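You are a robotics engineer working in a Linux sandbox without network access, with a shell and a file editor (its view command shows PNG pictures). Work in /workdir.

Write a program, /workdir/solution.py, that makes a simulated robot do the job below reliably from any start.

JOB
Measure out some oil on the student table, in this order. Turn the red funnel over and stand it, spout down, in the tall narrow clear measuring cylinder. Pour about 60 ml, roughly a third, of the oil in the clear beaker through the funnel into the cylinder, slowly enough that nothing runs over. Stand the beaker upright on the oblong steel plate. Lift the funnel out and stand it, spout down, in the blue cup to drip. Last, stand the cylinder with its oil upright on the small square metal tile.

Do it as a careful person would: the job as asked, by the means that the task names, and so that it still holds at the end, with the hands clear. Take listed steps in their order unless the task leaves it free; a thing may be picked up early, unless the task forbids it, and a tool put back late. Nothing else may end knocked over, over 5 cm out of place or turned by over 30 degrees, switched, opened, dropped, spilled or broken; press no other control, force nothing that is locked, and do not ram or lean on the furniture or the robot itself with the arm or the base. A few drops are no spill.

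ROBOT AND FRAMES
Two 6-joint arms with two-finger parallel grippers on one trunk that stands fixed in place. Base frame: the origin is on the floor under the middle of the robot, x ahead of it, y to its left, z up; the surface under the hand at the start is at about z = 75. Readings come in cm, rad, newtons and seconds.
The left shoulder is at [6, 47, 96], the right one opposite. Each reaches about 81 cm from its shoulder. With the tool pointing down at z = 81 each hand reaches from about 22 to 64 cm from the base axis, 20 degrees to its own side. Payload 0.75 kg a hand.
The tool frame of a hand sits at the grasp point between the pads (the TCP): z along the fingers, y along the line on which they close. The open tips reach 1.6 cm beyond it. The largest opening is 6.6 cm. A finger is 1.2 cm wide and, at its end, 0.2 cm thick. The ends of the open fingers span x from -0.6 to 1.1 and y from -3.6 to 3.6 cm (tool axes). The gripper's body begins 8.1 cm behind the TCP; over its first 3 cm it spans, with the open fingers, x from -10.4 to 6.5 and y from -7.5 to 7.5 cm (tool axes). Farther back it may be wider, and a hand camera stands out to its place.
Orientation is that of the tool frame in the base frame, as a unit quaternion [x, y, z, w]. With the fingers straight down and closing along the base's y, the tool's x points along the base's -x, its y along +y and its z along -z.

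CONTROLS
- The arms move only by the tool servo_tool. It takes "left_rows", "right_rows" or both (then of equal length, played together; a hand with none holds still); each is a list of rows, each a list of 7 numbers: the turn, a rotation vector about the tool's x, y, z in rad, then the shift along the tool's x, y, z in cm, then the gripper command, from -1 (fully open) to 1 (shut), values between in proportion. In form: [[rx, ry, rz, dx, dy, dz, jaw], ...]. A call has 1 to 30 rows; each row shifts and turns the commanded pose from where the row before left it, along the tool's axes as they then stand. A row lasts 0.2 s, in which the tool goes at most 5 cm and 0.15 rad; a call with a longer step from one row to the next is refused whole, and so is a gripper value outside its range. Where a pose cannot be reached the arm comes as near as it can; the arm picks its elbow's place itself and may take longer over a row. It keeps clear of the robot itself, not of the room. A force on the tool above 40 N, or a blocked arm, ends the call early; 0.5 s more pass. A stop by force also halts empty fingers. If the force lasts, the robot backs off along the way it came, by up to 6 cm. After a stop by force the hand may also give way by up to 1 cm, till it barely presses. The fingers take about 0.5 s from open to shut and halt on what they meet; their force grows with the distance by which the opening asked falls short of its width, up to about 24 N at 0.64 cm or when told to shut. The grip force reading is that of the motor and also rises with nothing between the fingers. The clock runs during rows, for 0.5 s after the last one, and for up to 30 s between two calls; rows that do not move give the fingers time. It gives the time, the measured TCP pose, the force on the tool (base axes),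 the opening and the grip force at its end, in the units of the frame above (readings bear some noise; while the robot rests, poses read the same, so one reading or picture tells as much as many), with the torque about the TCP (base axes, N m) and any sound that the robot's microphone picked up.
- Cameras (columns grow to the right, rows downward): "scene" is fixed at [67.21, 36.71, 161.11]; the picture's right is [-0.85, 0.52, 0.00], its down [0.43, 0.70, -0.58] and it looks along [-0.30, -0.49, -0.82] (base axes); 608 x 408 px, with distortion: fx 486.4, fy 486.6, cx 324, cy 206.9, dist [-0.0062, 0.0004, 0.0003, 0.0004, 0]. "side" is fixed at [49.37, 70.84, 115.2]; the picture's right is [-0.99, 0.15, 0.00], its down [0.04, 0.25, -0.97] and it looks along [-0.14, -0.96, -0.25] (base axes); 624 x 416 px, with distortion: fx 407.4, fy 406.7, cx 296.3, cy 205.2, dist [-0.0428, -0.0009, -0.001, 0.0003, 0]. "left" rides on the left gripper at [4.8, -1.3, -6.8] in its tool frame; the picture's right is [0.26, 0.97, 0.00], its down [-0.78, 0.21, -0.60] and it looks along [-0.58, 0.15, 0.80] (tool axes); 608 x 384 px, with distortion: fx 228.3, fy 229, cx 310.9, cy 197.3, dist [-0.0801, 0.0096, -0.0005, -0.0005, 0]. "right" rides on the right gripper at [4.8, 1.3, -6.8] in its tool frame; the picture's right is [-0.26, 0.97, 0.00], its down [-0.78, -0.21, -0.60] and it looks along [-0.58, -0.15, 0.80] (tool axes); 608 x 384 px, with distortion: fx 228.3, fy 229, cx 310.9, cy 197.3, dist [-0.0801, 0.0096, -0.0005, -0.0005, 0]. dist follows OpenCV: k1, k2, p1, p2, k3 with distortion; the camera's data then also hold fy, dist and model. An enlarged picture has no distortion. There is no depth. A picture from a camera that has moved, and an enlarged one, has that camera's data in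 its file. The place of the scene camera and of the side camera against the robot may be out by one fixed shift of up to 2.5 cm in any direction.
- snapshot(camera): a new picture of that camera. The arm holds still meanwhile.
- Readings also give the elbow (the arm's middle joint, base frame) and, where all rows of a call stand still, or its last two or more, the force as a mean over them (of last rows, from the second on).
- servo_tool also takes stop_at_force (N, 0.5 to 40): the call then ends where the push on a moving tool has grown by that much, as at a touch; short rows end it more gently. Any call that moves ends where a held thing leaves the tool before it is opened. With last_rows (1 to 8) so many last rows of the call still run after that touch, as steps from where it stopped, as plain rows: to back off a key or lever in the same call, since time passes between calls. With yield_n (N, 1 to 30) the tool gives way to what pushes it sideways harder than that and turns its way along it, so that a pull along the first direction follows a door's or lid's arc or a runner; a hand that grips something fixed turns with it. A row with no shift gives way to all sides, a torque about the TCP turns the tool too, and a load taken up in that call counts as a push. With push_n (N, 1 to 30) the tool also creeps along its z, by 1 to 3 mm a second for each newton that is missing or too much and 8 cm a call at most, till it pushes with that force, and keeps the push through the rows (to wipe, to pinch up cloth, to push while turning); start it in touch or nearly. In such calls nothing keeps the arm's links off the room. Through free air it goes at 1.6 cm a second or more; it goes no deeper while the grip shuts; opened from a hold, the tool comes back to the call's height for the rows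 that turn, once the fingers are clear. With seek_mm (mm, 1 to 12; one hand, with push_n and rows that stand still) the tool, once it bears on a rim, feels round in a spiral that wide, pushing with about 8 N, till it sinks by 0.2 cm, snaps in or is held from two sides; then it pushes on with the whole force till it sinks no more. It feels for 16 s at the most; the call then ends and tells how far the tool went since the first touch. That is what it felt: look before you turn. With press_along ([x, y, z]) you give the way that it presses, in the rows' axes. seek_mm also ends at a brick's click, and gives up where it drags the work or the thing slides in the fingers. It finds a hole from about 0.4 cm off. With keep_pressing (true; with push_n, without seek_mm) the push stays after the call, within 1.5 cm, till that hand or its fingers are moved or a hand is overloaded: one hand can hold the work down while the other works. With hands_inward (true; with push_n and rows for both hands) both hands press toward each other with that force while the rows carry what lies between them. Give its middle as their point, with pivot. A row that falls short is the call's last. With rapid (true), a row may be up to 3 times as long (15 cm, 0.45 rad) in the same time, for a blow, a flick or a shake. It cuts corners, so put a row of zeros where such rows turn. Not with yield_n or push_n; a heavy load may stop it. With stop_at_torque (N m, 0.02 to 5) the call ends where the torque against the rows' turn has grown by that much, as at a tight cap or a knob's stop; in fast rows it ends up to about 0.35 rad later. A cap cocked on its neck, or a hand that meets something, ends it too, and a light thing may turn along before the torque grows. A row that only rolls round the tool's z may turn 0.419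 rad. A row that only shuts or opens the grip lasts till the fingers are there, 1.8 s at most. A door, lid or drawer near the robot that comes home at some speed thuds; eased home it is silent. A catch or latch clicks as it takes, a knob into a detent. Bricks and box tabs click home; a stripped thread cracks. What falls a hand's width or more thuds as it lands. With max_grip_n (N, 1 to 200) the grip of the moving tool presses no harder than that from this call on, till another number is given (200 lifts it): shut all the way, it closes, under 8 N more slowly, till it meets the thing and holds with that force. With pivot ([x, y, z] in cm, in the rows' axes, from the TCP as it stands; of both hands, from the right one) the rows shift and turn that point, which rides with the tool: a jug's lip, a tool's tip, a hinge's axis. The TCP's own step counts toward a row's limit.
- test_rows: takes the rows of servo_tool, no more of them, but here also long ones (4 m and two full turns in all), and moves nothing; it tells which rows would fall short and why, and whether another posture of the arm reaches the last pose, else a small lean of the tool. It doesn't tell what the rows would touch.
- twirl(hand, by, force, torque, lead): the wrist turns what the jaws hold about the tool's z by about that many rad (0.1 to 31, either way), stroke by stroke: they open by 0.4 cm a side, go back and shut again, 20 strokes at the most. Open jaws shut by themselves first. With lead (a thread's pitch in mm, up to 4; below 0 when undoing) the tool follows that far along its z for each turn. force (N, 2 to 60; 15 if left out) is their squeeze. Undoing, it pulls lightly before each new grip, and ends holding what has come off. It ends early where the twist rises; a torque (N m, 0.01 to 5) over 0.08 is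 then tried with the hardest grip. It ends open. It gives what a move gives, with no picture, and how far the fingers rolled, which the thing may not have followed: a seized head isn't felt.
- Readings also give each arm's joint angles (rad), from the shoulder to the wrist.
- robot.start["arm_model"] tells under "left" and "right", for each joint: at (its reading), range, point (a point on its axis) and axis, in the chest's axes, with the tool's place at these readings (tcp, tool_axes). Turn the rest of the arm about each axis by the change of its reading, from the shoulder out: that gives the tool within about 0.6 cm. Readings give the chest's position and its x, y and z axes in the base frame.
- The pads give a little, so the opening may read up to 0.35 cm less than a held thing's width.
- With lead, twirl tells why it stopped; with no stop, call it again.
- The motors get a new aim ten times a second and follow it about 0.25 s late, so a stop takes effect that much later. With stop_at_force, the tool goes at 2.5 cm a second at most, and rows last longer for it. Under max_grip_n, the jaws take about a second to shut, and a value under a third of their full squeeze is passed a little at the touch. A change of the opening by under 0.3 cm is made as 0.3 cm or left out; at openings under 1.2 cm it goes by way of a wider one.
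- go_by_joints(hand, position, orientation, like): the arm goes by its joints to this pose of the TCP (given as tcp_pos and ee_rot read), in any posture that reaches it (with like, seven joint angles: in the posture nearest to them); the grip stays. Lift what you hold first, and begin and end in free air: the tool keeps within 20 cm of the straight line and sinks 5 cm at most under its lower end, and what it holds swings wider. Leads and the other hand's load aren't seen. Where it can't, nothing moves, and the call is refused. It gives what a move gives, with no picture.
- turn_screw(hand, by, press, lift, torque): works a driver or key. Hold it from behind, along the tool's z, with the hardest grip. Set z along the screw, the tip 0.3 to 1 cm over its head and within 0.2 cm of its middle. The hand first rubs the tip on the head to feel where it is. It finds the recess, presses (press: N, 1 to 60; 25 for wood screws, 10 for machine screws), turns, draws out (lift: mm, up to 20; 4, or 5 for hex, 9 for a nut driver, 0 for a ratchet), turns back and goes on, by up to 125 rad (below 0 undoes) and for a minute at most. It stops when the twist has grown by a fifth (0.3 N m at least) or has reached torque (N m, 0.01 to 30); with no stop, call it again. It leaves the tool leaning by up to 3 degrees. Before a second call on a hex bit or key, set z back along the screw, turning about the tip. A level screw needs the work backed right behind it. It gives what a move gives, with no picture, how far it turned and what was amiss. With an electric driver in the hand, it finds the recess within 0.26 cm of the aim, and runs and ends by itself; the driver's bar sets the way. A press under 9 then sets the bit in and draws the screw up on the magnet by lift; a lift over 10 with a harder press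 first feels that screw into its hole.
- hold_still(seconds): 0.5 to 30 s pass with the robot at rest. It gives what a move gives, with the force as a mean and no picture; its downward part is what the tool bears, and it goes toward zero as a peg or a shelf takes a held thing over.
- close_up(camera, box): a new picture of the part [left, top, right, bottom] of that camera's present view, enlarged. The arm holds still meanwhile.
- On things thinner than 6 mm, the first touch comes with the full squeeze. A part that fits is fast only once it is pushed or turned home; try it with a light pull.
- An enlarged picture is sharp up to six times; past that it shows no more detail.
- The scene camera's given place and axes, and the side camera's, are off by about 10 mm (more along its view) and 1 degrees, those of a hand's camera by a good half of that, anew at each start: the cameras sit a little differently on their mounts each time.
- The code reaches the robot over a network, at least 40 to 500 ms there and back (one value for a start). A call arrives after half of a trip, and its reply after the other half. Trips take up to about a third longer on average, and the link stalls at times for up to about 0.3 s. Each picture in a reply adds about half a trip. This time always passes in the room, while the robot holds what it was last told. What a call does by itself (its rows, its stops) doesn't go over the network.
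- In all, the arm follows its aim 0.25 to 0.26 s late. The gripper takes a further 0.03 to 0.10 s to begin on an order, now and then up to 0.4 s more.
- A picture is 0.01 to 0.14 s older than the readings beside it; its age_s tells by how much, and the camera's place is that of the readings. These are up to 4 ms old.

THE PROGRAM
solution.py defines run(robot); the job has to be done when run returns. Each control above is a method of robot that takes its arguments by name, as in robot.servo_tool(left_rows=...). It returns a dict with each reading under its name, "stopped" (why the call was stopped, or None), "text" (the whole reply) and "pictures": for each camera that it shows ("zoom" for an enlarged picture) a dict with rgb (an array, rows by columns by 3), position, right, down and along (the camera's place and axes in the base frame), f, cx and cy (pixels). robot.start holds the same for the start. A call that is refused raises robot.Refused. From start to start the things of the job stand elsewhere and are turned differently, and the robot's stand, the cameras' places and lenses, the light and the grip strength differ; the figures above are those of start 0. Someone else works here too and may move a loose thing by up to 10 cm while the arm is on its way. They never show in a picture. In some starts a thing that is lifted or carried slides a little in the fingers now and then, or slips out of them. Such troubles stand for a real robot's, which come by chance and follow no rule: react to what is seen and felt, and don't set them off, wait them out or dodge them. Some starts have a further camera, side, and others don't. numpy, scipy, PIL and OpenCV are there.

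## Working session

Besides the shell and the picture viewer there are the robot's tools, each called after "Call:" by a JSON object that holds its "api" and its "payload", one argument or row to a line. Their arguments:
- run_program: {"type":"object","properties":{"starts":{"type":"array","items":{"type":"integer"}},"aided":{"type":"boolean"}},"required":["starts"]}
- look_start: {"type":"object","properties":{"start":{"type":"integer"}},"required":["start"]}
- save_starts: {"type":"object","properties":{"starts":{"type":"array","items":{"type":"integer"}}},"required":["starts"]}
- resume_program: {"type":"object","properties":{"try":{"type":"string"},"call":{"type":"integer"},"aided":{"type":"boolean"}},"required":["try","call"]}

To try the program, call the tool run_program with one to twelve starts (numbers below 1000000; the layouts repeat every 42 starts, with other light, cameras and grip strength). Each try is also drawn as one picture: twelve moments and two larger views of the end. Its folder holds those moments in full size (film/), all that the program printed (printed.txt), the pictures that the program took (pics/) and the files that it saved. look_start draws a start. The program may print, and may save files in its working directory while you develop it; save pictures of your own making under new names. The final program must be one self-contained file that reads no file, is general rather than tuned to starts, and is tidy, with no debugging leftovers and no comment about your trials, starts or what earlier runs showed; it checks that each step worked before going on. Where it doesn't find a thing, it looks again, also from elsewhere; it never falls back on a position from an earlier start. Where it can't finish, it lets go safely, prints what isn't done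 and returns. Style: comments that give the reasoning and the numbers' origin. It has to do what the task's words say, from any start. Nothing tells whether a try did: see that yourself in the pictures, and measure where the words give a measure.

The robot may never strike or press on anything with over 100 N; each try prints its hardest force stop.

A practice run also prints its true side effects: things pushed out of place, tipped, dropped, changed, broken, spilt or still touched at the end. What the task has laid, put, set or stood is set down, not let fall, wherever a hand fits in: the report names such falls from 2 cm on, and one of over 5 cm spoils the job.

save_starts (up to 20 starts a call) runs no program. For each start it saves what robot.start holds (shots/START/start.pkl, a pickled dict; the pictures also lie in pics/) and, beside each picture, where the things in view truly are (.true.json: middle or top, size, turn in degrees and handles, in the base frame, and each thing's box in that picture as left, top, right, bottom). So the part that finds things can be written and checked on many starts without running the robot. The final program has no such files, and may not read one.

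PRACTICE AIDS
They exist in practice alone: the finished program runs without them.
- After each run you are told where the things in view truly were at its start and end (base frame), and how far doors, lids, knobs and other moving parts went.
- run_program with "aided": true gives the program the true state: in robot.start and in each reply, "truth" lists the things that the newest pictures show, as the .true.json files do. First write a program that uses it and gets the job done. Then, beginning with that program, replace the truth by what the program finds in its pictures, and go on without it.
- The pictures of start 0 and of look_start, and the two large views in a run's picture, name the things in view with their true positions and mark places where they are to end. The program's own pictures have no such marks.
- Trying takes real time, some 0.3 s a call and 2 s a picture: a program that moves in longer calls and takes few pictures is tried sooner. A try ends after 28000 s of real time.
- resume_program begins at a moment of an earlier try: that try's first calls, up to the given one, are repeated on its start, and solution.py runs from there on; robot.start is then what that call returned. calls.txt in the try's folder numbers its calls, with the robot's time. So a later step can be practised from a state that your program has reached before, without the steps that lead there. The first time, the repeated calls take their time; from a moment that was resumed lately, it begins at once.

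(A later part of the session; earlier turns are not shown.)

```bash
cd /workdir; cat src/p5_plan*
```

```text
# ---------------------------------------------------------------------------
# Planning.  Joint angles here are the true ones: readings plus the offsets found.
# ---------------------------------------------------------------------------

HEADINGS = turn(Z, np.radians(np.arange(0, 360, 12)))
# The arms stand on a platform whose front edge and top are at about this x and z.
PLATFORM = (18.0, 83.5)
# Under this bend the wrist is near its singular posture, where small tool moves swing it round.
LEAST_BEND = 0.28
# How much a joint's travel counts in the length of a way.
JOINT_WEIGHT = np.array([1.0, 1.0, 0.8, 0.4, 0.5, 0.25])


class Grips:
    """The ways to hold a round thing from one side: tool poses in its frame, and how much each is disliked.

    opening is that of the fingers as they come, widths what they may read once shut, and level the
    last part of their way in, which is level instead of along the fingers.
    """

    def __init__(self, poses, penalties, opening, widths, level=0.0):
        self.poses, self.penalties = np.array(poses), np.array(penalties)
        self.opening, self.widths, self.level = opening, widths, level

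    def backed(self, T, distance):
        """The tool pose that far out of the grip T."""
        level = min(distance, self.level)
        return at(-level * unit(T[..., :3, 2] * [1, 1, 0])) @ T @ shift(z=level - distance)


def side_grips(heights, dips, best_dip, short=0.0, **sizes):
    """Grips from the side with the fingers sloping down."""
    pairs = list(itertools.product(heights, dips))
    return Grips([shift(z=height) @ aim(0.0, dip) @ shift(z=-short) for height, dip in pairs],
                 [2 * abs(dip - best_dip) for _, dip in pairs], **sizes)


def rim_grips(slants, **sizes):
    """Grips that pinch the funnel's wall just inside the rim, one finger in and one out."""
    # Pinched there, the wall lies 30.5 degrees off the axis.  A slant in its plane gives more reach.
    wall = shift(5.47, 0, 0.6) @ turn(Y, -np.radians(30.5)) @ turn(Z, np.pi / 2)
    pairs = list(itertools.product(slants, (0, np.pi)))
    return Grips([wall @ turn(Y, slant) @ shift(z=0.4) @ turn(Z, flip) for slant, flip in pairs],
                 [4 * slant ** 2 for slant, _ in pairs], **sizes)


BY_SPOUT = side_grips([10.0], [0.25, 0.4, 0.55, 0.7, 0.85], 0.45, 0.5, opening=4.0, widths=(0.7, 2.4))
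BY_RIM = rim_grips([-0.95, -0.7, -0.35, 0.0, 0.35, 0.7, 0.95], opening=2.6, widths=(0.1, 1.2))
# The beaker's top is as wide as the open hand and would wedge in it, so it is held near its foot.
BY_FOOT = side_grips([2.7], [0.5, 0.6, 0.7, 0.8], 0.5, opening=FULL_OPENING, widths=(5.6, 6.55), level=3.0)
BY_WAIST = side_grips([9.0, 12.0], [0.15, 0.3, 0.45, 0.6, 0.75], 0.4, opening=FULL_OPENING, widths=(4.0, 5.5))


def surface_spheres(name):
    """Points (as spheres of no size) over the outside of a round thing, about 2 cm apart."""
    top = PROFILE[name][-1, 0]
    rings = [ring(radius(name, z), z, np.linspace(0, 2 * np.pi, 4 + int(2 * radius(name, z)), endpoint=False))[0]
             for z in np.linspace(0, top, 2 + int(top / 3))]
    return np.pad(np.vstack(rings), ((0, 0), (0, 1)))


def raised(T, height):
    return shift(z=height) @ T


def travel(a, b):
    return length((a - b) * JOINT_WEIGHT)


class Planner:
    """Judges postures of one arm among the things as they are now known, and finds ways between them."""

    def __init__(self, world, hand, readings, openings, rng):
        self.world, self.hand, self.rng = world, hand, rng
        self.foot = world.foot(hand)
        self.opening = openings[hand]
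        self.start = readings + world.offsets(hand)
        self.things = {name: world.pose(name) for name in world.anchor if world.holder.get(name) != hand}
        self.load = None
        for name, holder in world.holder.items():
            if holder == hand:
                self.load = name, world.in_hand(name)
        other = OTHER[hand]
        self.other_arm = arm_spheres(other, world.q[other] + world.offsets(other), openings[other])
        self.other_arm[:, :3] += world.foot(other)

    def joints(self, T, bend):
        return inverse(self.hand, at(-self.foot) @ T, bend)

    def tool(self, q):
        return at(self.foot) @ forward(self.hand, q)

    def spheres(self, q, opening):
        spheres = arm_spheres(self.hand, q, opening)
        spheres[..., :3] += self.foot
        return spheres

    def gap_to_things(self, spheres, names):
        gap = np.full(spheres.shape[:-2], 99.0)
        for name in names:
            points = apply(invert(self.things[name]), spheres[..., :3])
            distance = distance_to(name, points)
            if name == "funnel":
                tabs = ring(TAB_MIDDLE, 0.0, self.world.tab_places()[::2])[0]
                distance = np.minimum(distance, length(points[..., None, :] - tabs).min(-1) - 0.8)
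            if name in self.world.lost and name in PROFILE:
                # It may have been moved by 10 cm any way, so all that room is shunned, up to the tallest thing.
                aside = length(spheres[..., :2] - self.things[name][:2, 3])
                distance = np.maximum(aside - 14, spheres[..., 2] - TABLE - 19)
            gap = np.minimum(gap, (distance - spheres[..., 3]).min(-1))
        return gap

    def gap(self, q, opening=None, load=None, target=None, support=(), arms=True):
        """The least distance from arm and load to anything else, for a stack of postures.

        The fingers may touch the target, and the load may touch its supports.
        """
        spheres = self.spheres(q, self.opening if opening is None else opening)
        others = [name for name in self.things if name != target and (load is None or name != load[0])]
        gap = self.gap_to_things(spheres, others)
        if target in self.things:
            gap = np.minimum(gap, self.gap_to_things(spheres[..., 10:, :], [target]) + 1.0)
        if load is not None:
            carried = moved_spheres(self.tool(q) @ load[1], surface_spheres(load[0]))
            gap = np.minimum(gap, self.gap_to_things(carried, [name for name in others if name not in support]))
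            if not support:
                gap = np.minimum(gap, carried[..., 2].min(-1) - TABLE)
            spheres = np.concatenate([carried + [0, 0, 1.5 * bool(support), 0], spheres], -2)
        moving = spheres[..., :-4, :]  # the upper arm is always over the platform
        x, z, r = moving[..., 0], moving[..., 2], moving[..., 3]
        platform = np.hypot(np.maximum(x - PLATFORM[0], 0), np.maximum(z - PLATFORM[1], 0))
        gap = np.minimum(gap, (np.minimum(z - TABLE, platform) - r).min(-1))
        if arms:
            gap = np.minimum(gap, gap_between(spheres, self.other_arm) - 1.0)
        return gap

    def rate(self, poses, **options):
        """Rates short runs of tool poses (..., steps, 4, 4) for both wrist bends; the options are those of gap.

        Gives merits (2, ...), minus infinity for what cannot be done, and joint angles (2, ..., steps, 6).
        """
        q = np.array([self.joints(poses, bend) for bend in (1, -1)])
        room = np.minimum(joint_room(q), np.nan_to_num(np.abs(q[..., 4])) - LEAST_BEND).min(-1)
        smooth = np.nan_to_num(np.abs(np.diff(q, axis=-2))).max((-1, -2)) < 1.2
        good = (room > 0) & smooth
        merit = np.full(room.shape, -np.inf)
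        if good.any():
            gap = in_parts(lambda runs: self.gap(runs, arms=False, **options).min(-1), q[good])
            # Room to spare counts up to 4 cm and 0.25 rad; a rolled-over forearm is less stiff and sure.
            merit[good] = (np.where(gap > 0.4, 3 * np.log(np.clip(gap, 0.4, 4) / 4), -np.inf)
                           + 8 * np.minimum(room[good] - 0.25, 0) - 0.3 * np.abs(q[good][..., 3]).max(-1)
                           - 30 * np.maximum(EASY_ELBOW - q[good][..., 2].min(-1), 0) ** 2)
        return merit, q

    def line(self, T):
        """Joint angles that take the tool straight to T."""
        begin = self.tool(self.start)
        step = to_six(invert(begin) @ T)
        count = 2 + int(max(length(step[:3]) / 0.7, length(step[3:]) / 0.04))
        return self.along(begin @ to_pose(np.linspace(0, 1, count)[1:, None] * step))

    def along(self, poses):
        path = self.joints(poses, np.sign(self.start[4]))
        # Corrections may use up a little of the room that the plan left.
        if joint_room(path).min() < -0.05 or np.abs(np.diff(np.vstack([self.start, path]), axis=0)).max() > 0.5:
            raise Trouble(f"the {self.hand} arm cannot go straight there")
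        return path

    def vias(self, ends, count=700):
        """Postures to go by between two others: behind and above each end, and at random around and above both."""
        tools, rng = self.tool(ends), self.rng
        exits = np.array([raised(T @ shift(z=-back), up) for T in tools for back in (0, 4, 9) for up in (0.1, 4, 9, 16, 24)])
        share = np.clip(rng.uniform(-0.2, 1.2, count), 0, 1)
        end = share.round().astype(int)
        swing = wrap(np.diff(bearing(tools[:, :3, 1])))
        poses = turn(Z, (share - end) * swing + rng.normal(0, 0.3, count)) @ tools[end]
        places = tools[0, :3, 3] + share[:, None] * (tools[1, :3, 3] - tools[0, :3, 3]) + rng.uniform(0, 24, (count, 1)) * UP
        poses[:, :3, 3] = places + rng.normal(0, 1, (count, 3)) * rng.uniform(0, 10, (count, 1))
        blends = ends[0] + share[:, None] * (ends[1] - ends[0]) + rng.normal(0, 0.25, (count, 6)) - [0, 0.3, 0, 0, 0, 0]
        vias = np.vstack([self.joints(exits, np.repeat(np.sign(ends[:, 4]), len(exits) // 2)),
                          rng.permutation(np.vstack([self.joints(poses, 1), self.joints(poses, -1), blends]))])
        return vias[(joint_room(vias) > 0) & (vias[:, 2] > min(EASY_ELBOW, *ends[:, 2]) - 0.1)]

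    def way(self, goal, hints=np.zeros((0, 6)), arms=True):
        """A free way to the posture goal, straight in the joints between via postures; hints are such postures."""
        ends = np.array([self.start, goal])
        places, end_gaps = self.tool(ends)[:, :3, 3], self.gap(ends, load=self.load, arms=arms)

        def leaning(q):
            return np.arccos((self.tool(q) @ self.load[1])[..., 2, 2].clip(-1, 1))

        def upright(q):
            if self.load is None or self.load[0] not in GLASSES:
                return np.ones(q.shape[:-1], bool)
            return leaning(q) < leaning(ends).max() + 0.15  # that leaves the oil 2 cm under the beaker's rim

        def free(q):
            # 3 cm from everything, except close to the two ends, which may be nearer than that.
            away = length(self.tool(q)[:, None, :3, 3] - places)
            needed = np.minimum((end_gaps - 0.3 + 0.15 * away).min(1), 3.0)
            return upright(q) & (self.gap(q, load=self.load, arms=arms) > needed)

        def clear_between(a, b):
            return free(np.linspace(a, b, 3 + int(travel(a, b) / 0.025))).all()

        if clear_between(*ends):
            return self.past_singularity(ends)
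        vias = np.vstack([hints, self.vias(ends)])
        nodes = np.vstack([ends, vias[in_parts(free, vias)][:220]])
        # Long legs cost more than their length, since they are the ones that turn out blocked.
        costs = (travel(nodes[:, None], nodes) + 0.1) ** 1.3
        costs[~in_parts(upright, (nodes[:, None] + nodes) / 2)] = np.inf
        checked = set()
        for _ in range(1500):
            distances, before = dijkstra(costs, indices=1, return_predecessors=True)
            if np.isinf(distances[0]):
                break
            chain = [0]
            while chain[-1] != 1:
                chain.append(before[chain[-1]])
            for a, b in zip(chain, chain[1:]):
                if (a, b) not in checked and not clear_between(nodes[a], nodes[b]):
                    costs[a, b] = costs[b, a] = np.inf
                    break
                checked.add((a, b))
            else:
                return self.past_singularity(nodes[chain])
        raise Trouble(f"no free way for the {self.hand} arm")

    @staticmethod
    def past_singularity(corners):
        """Fills in a way; where the wrist is straight the forearm's roll waits, so the robot cannot mistake it."""
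        path = np.vstack([np.linspace(a, b, 60)[1:] for a, b in zip(corners, corners[1:])])
        steps = np.diff(np.vstack([corners[0], path]), axis=0)
        owed = 0.0
        for q, step in zip(path[:-1], steps):
            paid = -step[3] if abs(q[4]) < 0.12 else np.clip(owed, -0.03, 0.03)
            owed -= paid
            q[3] -= owed
            q[5] += owed  # the hand's own roll stands in for it meanwhile
        return np.clip(path, JOINT_LOW - 0.08, JOINT_HIGH + 0.08)

    def lookouts(self, points, busy, dips):
        """Postures from which this hand's camera sees the points past the other arm, and their merits.

        busy holds spheres for the other arm's coming postures; dips bounds how steeply to look down.
        """
        mount = self.world.mounts[self.hand]
        # The part of the picture that the fingers leave free lies 12 to 24 degrees off the tool's axis.
        heading, dip, distance, off = np.array(list(itertools.product(
            np.radians(np.arange(0, 360, 15)), np.linspace(*dips, 3), (26, 34, 44, 56), (0.21, 0.42)))).T
        eyes = points.mean(0) - distance[:, None] * aim(heading, dip)[:, :3, 2]
        poses = at(eyes) @ aim(heading, dip + off) @ at(-mount[:3, 3])
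        q = np.vstack([self.joints(poses, 1), self.joints(poses, -1)])
        q = q[(joint_room(q) > 0) & (q[:, 2] > EASY_ELBOW) & (np.abs(q[:, 3]) < 2.0) & (np.abs(q[:, 4]) > 0.15)]
        solids = [name for name in PROFILE if name in self.things
                  and distance_to(name, apply(invert(self.things[name]), points)).min() > 0.1]

        def merits(q):
            tools, spheres = self.tool(q), self.spheres(q, FULL_OPENING)
            eyes, local = (tools @ mount)[:, :3, 3], apply(invert(tools), points)
            image = apply(invert(mount), local)
            # The picture spans slopes of about 1.3 to each side and 0.85 up and down.
            seen = np.all(np.abs(image[..., :2]) < [1.1, 0.72] * image[..., 2:], -1)
            seen &= ~behind_fingers(mount[:3, 3], local, FULL_OPENING - 0.6) & ~behind_spheres(points, eyes, busy)
            sight = points[:, None] + unit(eyes[:, None] - points)[:, :, None] * np.arange(2.0, 26.0, 1.5)[:, None]
            for name in solids:
                seen &= distance_to(name, apply(invert(self.things[name]), sight)).min(2) > 0.3
            apart, lowest = gap_between(spheres, busy), (spheres[..., 2] - spheres[..., 3])[:, :-4].min(1)
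            merit = (14 * seen.mean(1) - 0.06 * length(eyes - points.mean(0)) - 0.5 * travel(q, self.start)
                     + 0.3 * np.minimum(apart, 14) + 0.3 * np.minimum(lowest, 96))  # over even the tallest thing
            # The hand also keeps away from the trunk.
            return np.where((apart > 5) & (self.gap(q, FULL_OPENING) > 4) & (tools[:, 0, 3] > PLATFORM[0]), merit, -np.inf)
        return q, in_parts(merits, q)
```

```bash
cd /workdir; cat src/p6_job*
```

```text
# ---------------------------------------------------------------------------
# Moving and looking with both arms
# ---------------------------------------------------------------------------

# Hand poses high over the table (x, y toward the hand's side, z, heading, dip) that together show all of it.
OVERLOOKS = [(27, 12, 112, -0.1, 1.25), (48, 27, 110, -1.25, 1.1), (33, 28, 111, -0.7, 0.95)]
# The plainest things are fitted first: they fix the camera's pose for the faint ones.
PLAINEST_FIRST = ("cup", "funnel", "plate", "tile", "cylinder", "beaker")


def overlook(hand, x, y, z, heading, dip):
    return inverse(hand, shift(x, SIDE[hand] * y, z) @ aim(SIDE[hand] * heading, dip), 1)


class Workplace:
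    """The two arms, and what their cameras have shown of the table."""

    def __init__(self, robot):
        self.robot = robot
        readings = dict(robot.start)
        self.arms = {hand: Arm(robot, hand, readings) for hand in HANDS}
        self.world = World({hand: invert(forward(hand, arm.q)) @ camera_pose(robot.start["pictures"][hand])
                            for hand, arm in self.arms.items()})
        self.rechecked = set()    # things that were missed in passing, and then found where they had been
        self.rng = np.random.default_rng(0)
        self.whim = 0.0           # chance added to merits, so that a second try differs from the first
        self.sync()

    # -- moving --

    def sync(self):
        for hand, arm in self.arms.items():
            self.world.arm_at(hand, arm.q)

    def openings(self):
        return {hand: arm.opening for hand, arm in self.arms.items()}

    def free_hands(self):
        return [hand for hand in HANDS if hand not in self.world.holder.values()]

    def planner(self, hand):
        self.sync()
        return Planner(self.world, hand, self.arms[hand].goal, self.openings(), self.rng)

    def ranked(self, merits):
        """The indices of the choices that can be done at all, best first."""
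        merits = merits + self.whim * self.rng.standard_normal(merits.shape)
        order = np.argsort(-merits, axis=None)[:np.isfinite(merits).sum()][:300]
        return list(zip(*np.unravel_index(order, merits.shape)))

    def follow(self, hand, path, pace, settle=None):
        self.arms[hand].follow(path - self.world.offsets(hand), pace)
        if settle:
            self.arms[hand].settle(settle)
        self.sync()

    def choose(self, hand, merits, postures):
        """The best choice whose first posture the arm has a way to, and that way, the other arm aside."""
        planner, tried = self.planner(hand), []
        for choice in self.ranked(merits):
            goal = postures[choice][0]
            if len(tried) < 6 and all(travel(goal, other) > 0.6 for other in tried):
                tried.append(goal)
                with contextlib.suppress(Trouble):
                    return choice, planner.way(goal, arms=False)
        raise Trouble(f"the {hand} arm has no way to get there")

    def go(self, hand, q):
        self.follow(hand, self.planner(hand).way(q), 1.0)

    def go_near(self, hand, way, name, pace):
        """Goes along a way that ends near a thing, and sees before the last 15 cm that it and the load are in place."""
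        planner = self.planner(hand)
        path = planner.way(way[-1], way[::10])
        places = planner.tool(path)[:, :3, 3]
        far = np.flatnonzero(length(places - places[-1]) > 15)
        if len(far) and far[-1] > 5:
            self.follow(hand, path[:far[-1]], pace)
            path = path[far[-1]:]
        self.confirm(HANDS, name, *self.world.holder)
        self.follow(hand, path, pace)

    def glide(self, hand, T, pace=0.3, settle=None):
        self.follow(hand, self.planner(hand).line(T), pace, settle)

    def grip(self, hand, opening, rows=3):
        self.arms[hand].grip(opening, rows)
        self.sync()

    def tool(self, hand):
        """The true pose that the tool is being held at."""
        planner = self.planner(hand)
        return planner.tool(planner.start)

    def marks(self, name, T=None):
        """A few points on a thing that a watching hand should see."""
        T = self.world.pose(name) if T is None else T
        if name in SLAB:
            return apply(T, np.array(list(itertools.product((-1, 1), (-1, 1), (1,)))) * SLAB[name])
        return apply(T, np.vstack([ring(r, z, np.arange(4) * np.pi / 2)[0] for z, r in PROFILE[name][[0, -1]]]))

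    def watch(self, hand, points, dips, postures=(), way=(), unlike=()):
        """Brings this hand to where it sees the points while the other comes that way and works in these postures.

        dips bounds how steeply it looks down, and unlike holds places that it has looked from already.
        """
        worker, planner = self.planner(OTHER[hand]), self.planner(hand)
        busy = worker.spheres(np.array([worker.start, *postures]), worker.opening).reshape(-1, 4)
        q, merits = planner.lookouts(points, busy, dips)
        for posture in way[::20]:
            merits -= np.maximum(8 - gap_between(planner.spheres(q, FULL_OPENING), worker.spheres(posture, FULL_OPENING)), 0) / 3
        for place in unlike:
            merits -= np.maximum(25 - length(planner.tool(q)[:, :3, 3] - place), 0) / 3
        for posture in [q[index] for index in self.ranked(merits)[:3]] + [overlook(hand, *OVERLOOKS[-1])]:
            try:
                path = planner.way(posture)
            except Trouble:
                continue
            return self.follow(hand, path, 1.0)
        raise Trouble(f"the {hand} hand finds no place to watch from")

    # -- looking --

    def view(self, hand, picture=None):
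        if picture is None:
            picture = self.robot.snapshot(camera=hand)["pictures"][hand]
        return View(hand, picture, dict(self.world.q), self.openings(), self.world.mounts[hand])

    def look(self, *hands):
        """Takes a picture with each hand and learns from it; gives the things found and those clearly gone."""
        world, views = self.world, [self.view(hand) for hand in hands]
        fits = {name: world.sight(views, name)
                for name in sorted(PLAINEST_FIRST, key=world.holder.__contains__) if name not in world.lost}
        return ({name for name in fits if any(fit.good for fit in fits[name])},
                {name for name in fits if absent(fits[name])})

    def confirm(self, hands, *names):
        """Looks with these hands, and ends the present plan if a named thing is not in its place or any is gone."""
        world = self.world
        places = {name: world.place(name) for name in names}
        found, missing = self.look(*hands)
        if (set(names) | missing) - found and len(hands) == 1:
            found |= self.look(OTHER[hands[0]])[0]
        gone = (set(names) | missing - self.rechecked) - found - set(world.holder)
        world.lost |= gone
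        if gone:
            raise Trouble(f"not seen in place: {', '.join(sorted(gone))}")
        for name in names:
            if length(world.place(name) - places[name]) > 2:
                raise Trouble(f"the {name} has moved")

    def track(self, views, names, least=0.55):
        """Fits these things in pictures taken before, where they are clearly seen."""
        for view in views:
            for hand in HANDS:
                self.world.arm_at(hand, view.q[hand])
            for name in names:
                fit = self.world.fit(view, name)
                if fit.good and fit.quality > least:
                    self.world.accept(fit)
                    if name == "funnel":
                        self.world.vote_on_tab(view)
        self.sync()

    def seat(self, support):
        """The pose of a thing that stands on the middle of a slab, or of the funnel in a vessel."""
        T = at(self.world.place(support))
        return raised(T, SLAB[support][2]) if support in SLAB else raised(T, FUNNEL_REST[support]) @ turn(Y, np.pi)

    def locate(self, views, name, least=0.85):
        """Looks for a thing all over the table in these pictures.

        Support and matched share add up to over 1 on the thing itself, and stay under 0.8 on
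        anything else; least is the sum that counts as finding it.
        """
        world = self.world
        last = world.pose(name) if name in world.anchor else None
        world.anchor.pop(name, None)
        known = [] if last is None else [last]
        if name == "funnel":
            known += [self.seat(vessel) for vessel in FUNNEL_REST if vessel in world.anchor]
        options = [(world.support(views, name, T[None], 1.0, 1.0)[0], T) for T in known] + world.candidates(views, name)
        if name == "funnel":
            options += world.candidates(views, name, fallen=True)

        def start_at(T):
            world.put(name, T, 0.5 * (LOOSE if name == "funnel" else STANDING))

        def merit(option):
            start_at(option[1])
            fits = [fit for fit in (world.fit(view, name) for view in views) if fit.share > 0.3]
            return option[0] + sum(fit.matched for fit in fits) / (sum(fit.seen for fit in fits) + 30)
        merits = [merit(option) if option[0] > 0.1 else 0.0 for option in options]
        if max(merits) < least:
            world.anchor.pop(name, None)
            if last is not None:
                start_at(last)
            return
        start_at(options[np.argmax(merits)][1])
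        if name == "funnel":
            world.tab_votes[:] = 0
        if name == "beaker" and last is None:
            world.gauge_beaker(views, 1.5)
        self.track(views, [name])
        world.lost.discard(name)
        if last is not None and length(world.place(name) - last[:3, 3]) < 1.5:
            self.rechecked.add(name)

    def survey(self):
        """Finds the six things and the arms' errors from pictures taken high over the table."""
        world = self.world
        views = [self.view(hand, self.robot.start["pictures"][hand]) for hand in HANDS]
        for hand, arm in self.arms.items():
            for number, pose in enumerate(OVERLOOKS):
                if number == 0:
                    arm.jump(overlook(hand, *pose))
                else:
                    arm.follow(overlook(hand, *pose)[None])
                self.sync()
                views.append(self.view(hand))
        self.track(views[:2], ["fingers"])
        # The funnel and the cup are plain to see in single pictures, and then tie the pictures together.
        for name in ("funnel", "cup"):
            found = [world.candidates([view], name)[0] for view in views]
            places = np.array([T[:3, 3] for _, T in found])
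            agreeing = (length(places[:, None] - places) < 8) * np.array([max(support, 0.01) for support, _ in found]) ** 3
            weights = agreeing[agreeing.sum(1).argmax()]
            world.put(name, at(weights @ places / weights.sum()), STANDING * [4, 4, 1, 1, 1, 0.01])
        self.track(views + views, ["funnel", "cup"], 0.7)
        for name in PLAINEST_FIRST:
            if name in world.anchor and world.support(views, name, world.pose(name)[None], 1.0, 1.0)[0] > 0.4:
                world.lost.discard(name)
            else:
                self.locate(views, name)

    def find_lost(self, views, least):
        world = self.world
        standing = [name for name in PLAINEST_FIRST if name not in world.lost and name not in world.holder]
        self.track(views, standing)
        world.lost |= {name for name in standing if absent([world.fit(view, name) for view in views])}
        for name in ("cup", "plate", "tile", "cylinder", "funnel", "beaker"):  # each after what it may stand on
            if name in world.lost:
                self.locate(views, name, least)

    def look_around(self):
        """Looks for the lost things from where the hands are, and then from new places around where they last were."""
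        world = self.world
        self.find_lost([self.view(hand) for hand in HANDS], 1.05)  # two pictures mislead more easily than four
        if not world.lost:
            return
        centres = [world.place(name) * [1, 1, 0] if name in world.anchor else [48, 4, 0] for name in world.lost]
        points = np.vstack([ring(10.0, TABLE + 4, np.arange(6) * np.pi / 3)[0] + centre for centre in centres])
        views = []
        for hand in self.free_hands():
            places = []
            for _ in range(4 // len(self.free_hands())):
                self.watch(hand, points, (0.65, 1.0), unlike=places)
                places.append(self.tool(hand)[:3, 3])
                views.append(self.view(hand))
        self.find_lost(views, 0.85)
        if world.lost:
            raise Trouble(f"not found: {', '.join(sorted(world.lost))}")
```

```bash
cd /workdir; cat src/p7_job*
```

```text
# ---------------------------------------------------------------------------
# The job
# ---------------------------------------------------------------------------

HOVER = 7.0  # how far back from a grip the hand stops to look
# How far a thing is raised to come free: the funnel's spout reaches 8.6 cm down into the cup.
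LIFT = {"funnel": 10.0, "beaker": 4.5, "cylinder": 4.5}
WANTED = 60.0  # ml
MENISCUS = 0.1  # the level is seen about this much higher than the volume makes it
POUR_TILTS = np.radians([0, 16, 32, 46, 58, 70])


class Job(Workplace):
    def __init__(self, robot):
        super().__init__(robot)
        self.grips = dict.fromkeys(HANDS, BY_WAIST)  # the kind of grip that each hand last went for
        self.tries = collections.Counter()           # how often each step has been begun
        self.poured = 0.0
        self.pouring_over = False

    # -- rating picks and places, by (wrist bend, grip, heading) --

    def rate_picks(self, planner, name, grips):
        T = planner.things[name] @ HEADINGS @ grips.poses[:, None]
        merit, q = planner.rate(np.stack([grips.backed(T, HOVER), grips.backed(T, 3.0), T, raised(T, LIFT[name] / 2),
                                          raised(T, LIFT[name])], -3), opening=grips.opening, target=name)
        if grips is BY_RIM:
            merit[..., self.near_tab(bearing(HEADINGS[:, :3, 0]))] = -np.inf
        return merit - grips.penalties[:, None] - 0.2 * np.nan_to_num(travel(q[..., 0, :], planner.start)), q

    def near_tab(self, angles):
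        return np.abs(wrap(angles[:, None] - self.world.tab_places())).min(1) < 0.6

    def rate_places(self, hand, name, grips, goal, poses=None):
        """Rates setting a thing down at goal and drawing back; poses stand in for the grips' own."""
        planner = self.planner(hand)
        planner.things[name] = goal
        T = goal @ HEADINGS @ (grips.poses if poses is None else poses)[:, None]
        return planner.rate(np.stack([raised(T, LIFT[name]), raised(T, LIFT[name] / 2), T, grips.backed(T, 3.0),
                                      grips.backed(T, HOVER)], -3), opening=grips.opening, target=name)

    def rate_held_place(self, name, goal):
        hand = self.world.holder[name]
        merit, q = self.rate_places(hand, name, self.grips[hand], goal, invert(self.world.in_hand(name))[None])
        return merit - 0.7 * np.nan_to_num(travel(q[..., 0, :], self.planner(hand).start)), q

    # -- picking and placing --

    def pick(self, name, grips, outlook):
        """Lifts a thing.  outlook(hand) gives, for each grip, the merit of what is to follow with it."""
        hands = self.free_hands()
        rated = [self.rate_picks(self.planner(hand), name, grips) for hand in hands]
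        merits = np.array([merit + np.reshape(outlook(hand), (-1, 1)) for hand, (merit, _) in zip(hands, rated)])
        choices = self.ranked(merits)
        if not choices:
            raise Trouble(f"no hand can get at the {name}")
        which = choices[0][0]
        hand, q = hands[which], rated[which][1]
        (bend, grip, heading), way = self.choose(hand, merits[which], q)
        self.watch(OTHER[hand], self.marks(name), (0.5, 0.9), q[bend, grip, heading, :3], way)
        self.grip(hand, grips.opening)
        self.go_near(hand, way, name, 1.0)
        self.close_in(hand, name, grips, HEADINGS[heading] @ grips.poses[grip])
        self.glide(hand, raised(self.tool(hand), LIFT[name]), 0.2)
        self.check_hold(name)

    def close_in(self, hand, name, grips, grip):
        """Brings the fingers onto a thing in three steps, aiming anew from a picture before each, and shuts them."""
        world = self.world
        self.grips[hand] = grips
        for back, within in ((4.7, 0.3), (2.4, 0.15)):
            self.confirm([hand], name)
            self.glide(hand, grips.backed(world.pose(name) @ grip, back), settle=within)
        if name == "beaker":  # from this near its oil's height shows well
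            world.gauge_beaker([self.view(hand)], 0.6)
        self.look(hand)
        self.glide(hand, world.pose(name) @ grip, 0.12)
        self.grip(hand, 0.0, 5)
        if not self.holds(hand):
            if name not in world.holder:
                world.lost.add(name)
            raise Trouble(f"the {name} is not between the fingers")
        world.hand_over(name, hand)
        world.loosen(name, 0.2 * LOOSE)  # the pads draw it into line

    def holds(self, hand):
        least, most = self.grips[hand].widths
        return least < self.arms[hand].opening < most

    def check_hold(self, name, *others):
        """Sees where a thing now sits in the fingers, since it may have slid or dropped, and that others are in place."""
        hand = self.world.holder[name]
        if not self.holds(hand):
            raise Trouble(f"the {name} has slipped out")
        self.confirm([hand, OTHER[hand]], *others)

    def set_down(self, name, support=None, spot=None):
        """Carries a held thing over its support, or a spot on the table, and sets it down there."""
        world = self.world
        hand = world.holder[name]
        grips, supports = self.grips[hand], [support] if support else []

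        def goal():
            return self.seat(support) if support else spot
        merits, q = self.rate_held_place(name, goal())
        choice, way = self.choose(hand, merits, q)
        heading = HEADINGS[choice[2]]

        def tool_at(height):
            return raised(goal() @ heading @ invert(world.in_hand(name)), height)
        marks = np.vstack([self.marks(name, goal()), *map(self.marks, supports)])
        self.watch(OTHER[hand], marks, (0.4, 0.75), q[choice][:3], way)
        self.go_near(hand, way, support or name, 0.7)
        self.check_hold(name, *supports)
        self.glide(hand, tool_at(LIFT[name]), settle=0.3)
        self.glide(hand, tool_at(1.5), settle=0.15)
        self.check_hold(name)
        # Heights are known to about 2 mm: a glass is pressed that far home, the funnel settles by itself.
        self.glide(hand, tool_at(0.2 if name == "funnel" else -0.2), 0.08)
        self.let_go(name, goal() @ heading)

    def let_go(self, name, T):
        """Opens on a thing that stands at T, and sees it stay there as the fingers draw back."""
        world = self.world
        hand = world.holder[name]
        grips, pose = self.grips[hand], self.tool(hand)
        self.grip(hand, grips.opening, 5)
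        world.put(name, T, 0.2 * LOOSE if name == "funnel" else 0.3 * STANDING)
        if grips is BY_FOOT:
            # The open fingers barely clear the beaker.  If it comes along, it is slid back, and they go lower.
            for sink in (0.3, 0.7, 1.1):
                self.glide(hand, raised(pose, -sink), 0.1)
                self.glide(hand, raised(grips.backed(pose, 2.4), -sink), 0.1)
                if name in self.look(OTHER[hand], hand)[0] and length(world.place(name) - T[:3, 3]) < 1.3:
                    break
                world.put(name, T, 0.3 * STANDING)
            else:
                self.glide(hand, grips.backed(pose, 3.0), 0.1)
        self.glide(hand, grips.backed(pose, HOVER), 0.2)
        self.confirm([OTHER[hand]], name)
        self.grip(hand, FULL_OPENING)

    def move(self, name, grips, support=None, spot=None):
        """Stands a glass on a slab or at a spot."""
        if name not in self.world.holder:
            goal = self.seat(support) if support else spot
            self.pick(name, grips, lambda hand: self.rate_places(hand, name, grips, goal)[0].max((0, 2)))
        self.set_down(name, support, spot)

    def free_spots(self, name):
        """Places on the bare table among the things of the job, where nothing else lies, nearest first."""
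        world = self.world
        spots = np.array([[x, y, TABLE] for x in range(28, 60, 2) for y in range(-14, 30, 2)], float)
        things = [other for other in world.anchor if other not in world.holder]
        hull = cv2.convexHull(np.float32([world.place(other)[:2] for other in things]))
        room = np.min([distance_to(other, apply(invert(world.pose(other)), spots)) - (2 if other in SLAB else 6)
                       for other in things if other != name], 0)
        inside = np.array([cv2.pointPolygonTest(hull, tuple(spot[:2]), True) for spot in spots])
        spots = spots[(room > PROFILE[name][0, 1]) & (inside > -3)]
        return at(spots[np.argsort(length(spots - world.place(name)))])

    # -- the funnel --

    def funnel_into(self, vessel):
        world = self.world

        def seats(hand):
            # A hand that cannot reach the vessel can still pass the funnel on, at a cost.
            return np.maximum(self.rate_places(hand, "funnel", BY_RIM, self.seat(vessel))[0].max((0, 2)), -8)
        if "funnel" not in world.holder:
            if any(self.ranked(self.rate_picks(self.planner(hand), "funnel", BY_RIM)[0]) for hand in HANDS):
                self.pick("funnel", BY_RIM, seats)
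            else:
                # On its mouth it offers only the spout, but fingers on the spout cannot enter the
                # vessel, so the other hand will take it over by the rim.
                self.pick("funnel", BY_SPOUT, lambda hand: seats(OTHER[hand]).max())
        for _ in range(2):
            giver = world.holder["funnel"]
            if self.grips[giver] is BY_SPOUT or not self.ranked(self.rate_held_place("funnel", self.seat(vessel))[0]):
                self.pass_funnel(giver, seats(OTHER[giver]))
        self.set_down("funnel", vessel)

    def pass_funnel(self, giver, outlook):
        """The other hand takes the funnel over by its rim, in the air; outlook holds a merit for each grip."""
        world, taker, rng, count = self.world, OTHER[giver], self.rng, 5000
        give, take, grips = self.planner(giver), self.planner(taker), self.grips[giver]
        take.things.pop("funnel")
        # The funnel is shown mouth up, leaning toward the taker, in the space between the two arms.
        places = rng.uniform([27, -8, 108], [45, 12, 122], (count, 3)) * [1, SIDE[taker], 1]
        toward = bearing(SHOULDER[taker] - places) + rng.uniform(-0.8, 0.8, count)
        lean, spin = rng.uniform(0, 0.9 if grips is BY_SPOUT else 0.3, count), rng.uniform(-np.pi, np.pi, count)
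        shown = at(places) @ turn(Z, toward) @ turn(Y, lean) @ turn(X, np.pi) @ turn(Z, spin)
        held = shown @ invert(world.in_hand("funnel"))
        merit_a, qa = give.rate(np.stack([held, grips.backed(held, HOVER)], 1), opening=grips.opening)
        around, which = rng.uniform(-0.9, 0.9, count), rng.integers(len(BY_RIM.poses), size=count)
        pinch = turn(Z, around - spin) @ BY_RIM.poses[which]
        merit_b, qb = take.rate(np.stack([BY_RIM.backed(shown @ pinch, HOVER), shown @ pinch], 1), opening=BY_RIM.opening)
        merit_a -= 0.4 * np.nan_to_num(travel(qa[..., 0, :], give.start))
        merit_b -= 0.4 * np.nan_to_num(travel(qb[..., 0, :], take.start))
        qa, qb = qa[merit_a.argmax(0), np.arange(count)], qb[merit_b.argmax(0), np.arange(count)]
        merits = merit_a.max(0) + merit_b.max(0) + (outlook - BY_RIM.penalties)[which]
        merits -= 3 * np.abs(np.sin(lean) * np.sin(around))  # its weight should not twist the pinch
        merits[self.near_tab(around - spin)] = -np.inf
        for best, in self.ranked(merits):
            if gap_between(give.spheres(qa[best, 0], grips.opening), take.spheres(qb[best, 1], BY_RIM.opening)) > 3:
                break
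        else:
            raise Trouble("no way to hand the funnel over")
        self.watch(taker, apply(shown[best], surface_spheres("funnel")[::5, :3]), (0.0, 0.6), [qa[best, 0]])
        self.go(giver, qa[best, 0])
        self.check_hold("funnel")
        self.grip(taker, BY_RIM.opening)
        slid = at(world.place("funnel") - shown[best, :3, 3]) @ shown[best] @ invert(world.pose("funnel"))
        if length(world.place("funnel") - places[best]) > 3 or length(to_six(slid)[3:]) > 0.25:
            raise Trouble("the funnel has slid in the fingers")
        self.go(taker, qb[best, 0])
        self.close_in(taker, "funnel", BY_RIM, pinch[best])
        self.draw_back(giver)
        self.check_hold("funnel")

    def draw_back(self, hand):
        """Opens a hand and takes it back along the way it came."""
        grips = self.grips[hand]
        self.grip(hand, grips.opening)
        self.glide(hand, grips.backed(self.tool(hand), HOVER))
        self.grip(hand, FULL_OPENING)

    # -- pouring --

    @staticmethod
    def pour_poses(mouth, heading, tilts):
        """Beaker poses that pour along heading (a turn about z) into the funnel whose mouth is at that place."""
        # Slow oil runs back 2 to 3 cm along the glass, so the lip is held only 1 cm short of the
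        # axis; and as low as lets the wall, with a finger under it, pass over the rim.
        height = np.minimum(9 * np.cos(tilts), 4.8 / np.tan(np.maximum(tilts, 0.01))) + 2.4
        return at(mouth) @ heading @ shift(-1.0, 0, height) @ turn(Y, tilts) @ shift(-radius("beaker", 9.0), 0, -9.0)

    def rate_pours(self, hand, poses, cylinder):
        """Merits (bend, grip, twist, heading), postures and twists of pouring into a cylinder with that pose."""
        planner = self.planner(hand)
        funnel = raised(cylinder, FUNNEL_REST["cylinder"]) @ turn(Y, np.pi)
        if not self.rests("funnel", "cylinder"):
            planner.things.update(cylinder=cylinder, funnel=funnel)
        planner.things.pop("beaker", None)
        angles = np.radians([-120, -90, -60, -30, 30, 60, 90, 120])
        beaker, twists = self.pour_poses(funnel[:3, 3], HEADINGS[:, None], POUR_TILTS), turn(Z, angles)
        merit, q = planner.rate(beaker @ (twists @ poses[:, None])[:, :, None, None], opening=6.3)
        merit[..., planner.gap_to_things(moved_spheres(beaker, surface_spheres("beaker")), ["funnel"]).min(1) < 0.8] = -np.inf
        # Poured by rolling the hand, the oil's weight cannot swing the beaker about the pads.
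        return merit - 1.5 * np.abs(np.cos(angles))[:, None], q, twists

    def pouring_hand(self):
        return min(HANDS, key=lambda h: max(length(self.world.place(name) - SHOULDER[h]) for name in ("beaker", "plate")))

    def ease_of_pour(self, place):
        """The merit of pouring into the cylinder if it stands at that place."""
        return self.rate_pours(self.pouring_hand(), BY_FOOT.poses[::2], at(place))[0].max()

    def bring_cylinder_near(self):
        """Stands the cylinder nearer if the hand that serves the beaker and the plate cannot pour into it with ease."""
        place = self.world.place("cylinder")
        held, ease = "cylinder" in self.world.holder, self.ease_of_pour(place)
        if ease > -4.5 and not held:
            return
        # Pouring is easy up to 64 cm from the shoulder.
        shoulder = SHOULDER[self.pouring_hand()]
        spots = [T for T in self.free_spots("cylinder") if length((T[:3, 3] - shoulder)[:2]) < 64][:24:2]
        merits = [self.ease_of_pour(T[:3, 3]) - 0.1 * length(T[:3, 3] - place) for T in spots]
        if spots and (held or max(merits) > ease + 0.5):
            self.move("cylinder", BY_WAIST, spot=spots[np.argmax(merits)])

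    def pour(self):
        world = self.world
        cylinder = at(world.place("cylinder"))
        if "beaker" not in world.holder:
            if np.isinf(self.ease_of_pour(world.place("cylinder"))):
                return self.funnel_into("cup")  # out of the way, so that the cylinder can be brought back within reach
            self.pick("beaker", BY_FOOT, lambda hand: self.rate_pours(hand, BY_FOOT.poses, cylinder)[0].max((0, 2, 3))
                      + self.rate_places(hand, "beaker", BY_FOOT, self.seat("plate"))[0].max((0, 2)))
        hand = world.holder["beaker"]
        grip = invert(world.in_hand("beaker"))
        facing = turn(Z, -bearing(grip[:3, 2]))
        merits, q, twists = self.rate_pours(hand, (facing @ grip)[None], cylinder)
        choice, way = self.choose(hand, merits - 0.5 * np.nan_to_num(travel(q[..., 0, :], self.planner(hand).start)), q)
        spin, heading = twists[choice[2]] @ facing, HEADINGS[choice[3]]
        foot = self.marks("cylinder")[:4]
        gauge = np.vstack([foot, foot + 7 * UP])
        beaker = self.marks("beaker", self.pour_poses(world.place("funnel"), heading, 0.0))
        # What matters most to see is the oil's level, so its marks count twice.
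        marks = np.vstack([gauge, gauge, self.marks("funnel")[:4], beaker[::2]])
        self.watch(OTHER[hand], marks, (0.25, 0.55), q[choice], way)
        self.go_near(hand, way, "funnel", 0.6)
        self.check_hold("beaker", "funnel", "cylinder")
        self.dose(hand, heading, spin)

    def dose(self, hand, heading, spin):
        """Tips the beaker step by step, while the other hand reads the oil's level in enlarged pictures."""
        world, other, tilt = self.world, OTHER[hand], 0.0

        def tool_at(tilts):
            return self.pour_poses(world.place("funnel"), heading, tilts) @ spin @ invert(world.in_hand("beaker"))

        def tip(goal, pace):
            nonlocal tilt
            path = self.planner(hand).along(tool_at(np.linspace(tilt, goal, 2 + int(abs(goal - tilt) / 0.02))[1:]))
            tilt = goal
            self.follow(hand, path, pace)
        view, foot = self.view(other), self.marks("cylinder")[:4]
        corners = view.project(apply(invert(world.camera(view)), np.vstack([foot - 2 * UP, foot + 11 * UP])))
        box = np.append(np.maximum(corners.min(0) - 8, 0), np.minimum(corners.max(0) + 8, view.rgb.shape[1::-1]))

        def zoom():
            return self.view(other, self.robot.close_up(camera=other, box=box.astype(int).tolist())["pictures"]["zoom"])
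        self.glide(hand, tool_at(0.0), settle=0.3)
        tip(0.4, 0.3)  # even a beaker 0.85 full holds its oil up to here
        before, known, earlier = zoom(), max(world.fill["cylinder"], FLOOR), self.poured
        world.sight([before], "cylinder")
        oil = np.interp(world.fill["beaker"], LEVELS, volumes("beaker")) + earlier

        def measure():
            self.robot.hold_still(seconds=4.0)  # the funnel drains
            world.fill["cylinder"] = oil_level(world, before, zoom(), known)
            self.poured = np.interp(world.fill["cylinder"] - MENISCUS, LEVELS, volumes("cylinder"))
        try:
            # Should the level fail to show, what the tilted beaker can hold ends the pour, 20 ml late.
            least, calibrated = oil - WANTED - 20, False
            while self.poured < WANTED - 3 and beaker_holds(tilt) > max(least, 15) + 1:
                # No step can overshoot: it frees 30 ml at the most, and less than is still missing.
                left = max(beaker_holds(tilt) - min(30.0, 0.9 * (WANTED - self.poured)), least)
                tilts = np.linspace(1.45, 0.1, 136)
                tip(np.interp(left, beaker_holds(tilts), tilts), 0.1)
                for _ in range(5):
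                    last = self.poured
                    measure()
                    if self.poured < last + 3 or self.poured > WANTED - 3:
                        break
                if self.poured > earlier + 8 and not calibrated:  # the first oil shows how far the tilt is off
                    least, calibrated = beaker_holds(tilt) + self.poured - WANTED - 20, True
            last = self.poured
        finally:
            if self.holds(hand):
                self.glide(hand, tool_at(max(tilt - 0.2, 0.0)), 0.3)
                tilt = max(tilt - 0.2, 0.0)
                tip(0.0, 0.3)
                measure()
            world.fill["beaker"] = np.interp(oil - self.poured, volumes("beaker"), LEVELS)
        self.pouring_over = self.poured > last - 10  # else the reading that ended it was wrong
        world.gauge_beaker([self.view(hand)], 0.6)

    # -- the whole --

    def rests(self, name, support):
        """Whether the thing was last seen standing on the slab or in the vessel."""
        world = self.world
        if {name, support} & (world.lost | set(world.holder)):
            return False
        T, seat = world.pose(name), self.seat(support)
        return length(T[:3, 3] - seat[:3, 3]) < (1.4 if support in SLAB else 2.5) and T[2, 2] * seat[2, 2] > 0.9

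    def set_up(self):
        if "funnel" not in self.world.holder:
            self.bring_cylinder_near()
        self.funnel_into("cylinder")

    def steps_left(self):
        """What is still to do, in its order: the words, the things it may have in hand, and what does it."""
        steps = [
            (self.pouring_over or self.rests("funnel", "cylinder"),
             "stand the funnel in the cylinder", {"funnel", "cylinder"}, self.set_up),
            (self.pouring_over, "pour the oil", {"beaker"}, self.pour),
            (self.rests("beaker", "plate"),
             "stand the beaker on the plate", {"beaker"}, lambda: self.move("beaker", BY_FOOT, "plate")),
            (self.rests("funnel", "cup"), "stand the funnel in the cup", {"funnel"}, lambda: self.funnel_into("cup")),
            (self.rests("cylinder", "tile"),
             "stand the cylinder on the tile", {"cylinder"}, lambda: self.move("cylinder", BY_WAIST, "tile"))]
        return [step[1:] for step in steps if not step[0]]

    def next_step(self):
        words, things, action = self.steps_left()[0]
        self.whim = 0.4 * self.tries[words]
        self.tries[words] += 1
        # Every fourth try at a step begins from empty hands, since the grip may be what is amiss.
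        if set(self.world.holder) - (things if self.tries[words] % 4 else set()):
            self.put_away()
        else:
            action()

    def recover(self):
        """After a trouble: notes what has dropped, draws empty hands back and finds what is lost."""
        world = self.world
        self.sync()
        for name, hand in list(world.holder.items()):
            if not self.holds(hand):
                world.hand_over(name, None)
                world.lost.add(name)
        for hand in self.free_hands():
            planner = self.planner(hand)
            if planner.gap(planner.start) < 1.5:
                self.attempt(lambda: self.draw_back(hand))
            self.grip(hand, FULL_OPENING)
        if world.lost:
            self.look_around()
        for name in world.holder:
            self.check_hold(name)

    def stand_clear(self):
        """Takes the empty hands up and away, and looks the table over from there."""
        for hand in self.free_hands():
            self.go(hand, overlook(hand, *OVERLOOKS[-1]))
        self.confirm(HANDS)

    def put_away(self):
        """Lets go of whatever is held, where it can stand."""
        for name, hand in list(self.world.holder.items()):
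            places = [dict(spot=spot) for spot in self.free_spots(name)[:40:8]]
            if name == "funnel":
                places = places if self.grips[hand] is BY_SPOUT else [dict(support=vessel) for vessel in FUNNEL_REST]
            for place in places:
                if name not in self.world.holder or self.attempt(lambda: self.set_down(name, **place)):
                    break

    def attempt(self, action):
        """Tells whether the action went through."""
        try:
            action()
            return True
        except (Trouble, self.robot.Refused) as trouble:
            print(f"Trouble: {trouble}")
            return False

    def run(self):
        """Does the steps in turn.  After a trouble it takes stock, and goes on from how things stand then."""
        calm = self.attempt(self.survey) and not self.world.lost
        for _ in range(30):  # five steps and the last look, with room for a dozen troubles
            if not calm:
                calm = self.attempt(self.recover)
            elif self.steps_left():
                calm = self.attempt(self.next_step)
            else:
                calm = self.attempt(self.stand_clear)
                if calm and not self.steps_left():
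                    break
        else:
            self.put_away()
            self.attempt(self.stand_clear)
        left = [words for words, _, _ in self.steps_left()]
        if self.pouring_over and abs(self.poured - WANTED) > 10:
            left.append(f"measure out {WANTED:.0f} ml")
        print(f"Poured about {self.poured:.0f} ml.", "Not done: " + "; ".join(left) + "." if left else "All is done.")


def run(robot):
    Job(robot).run()
```

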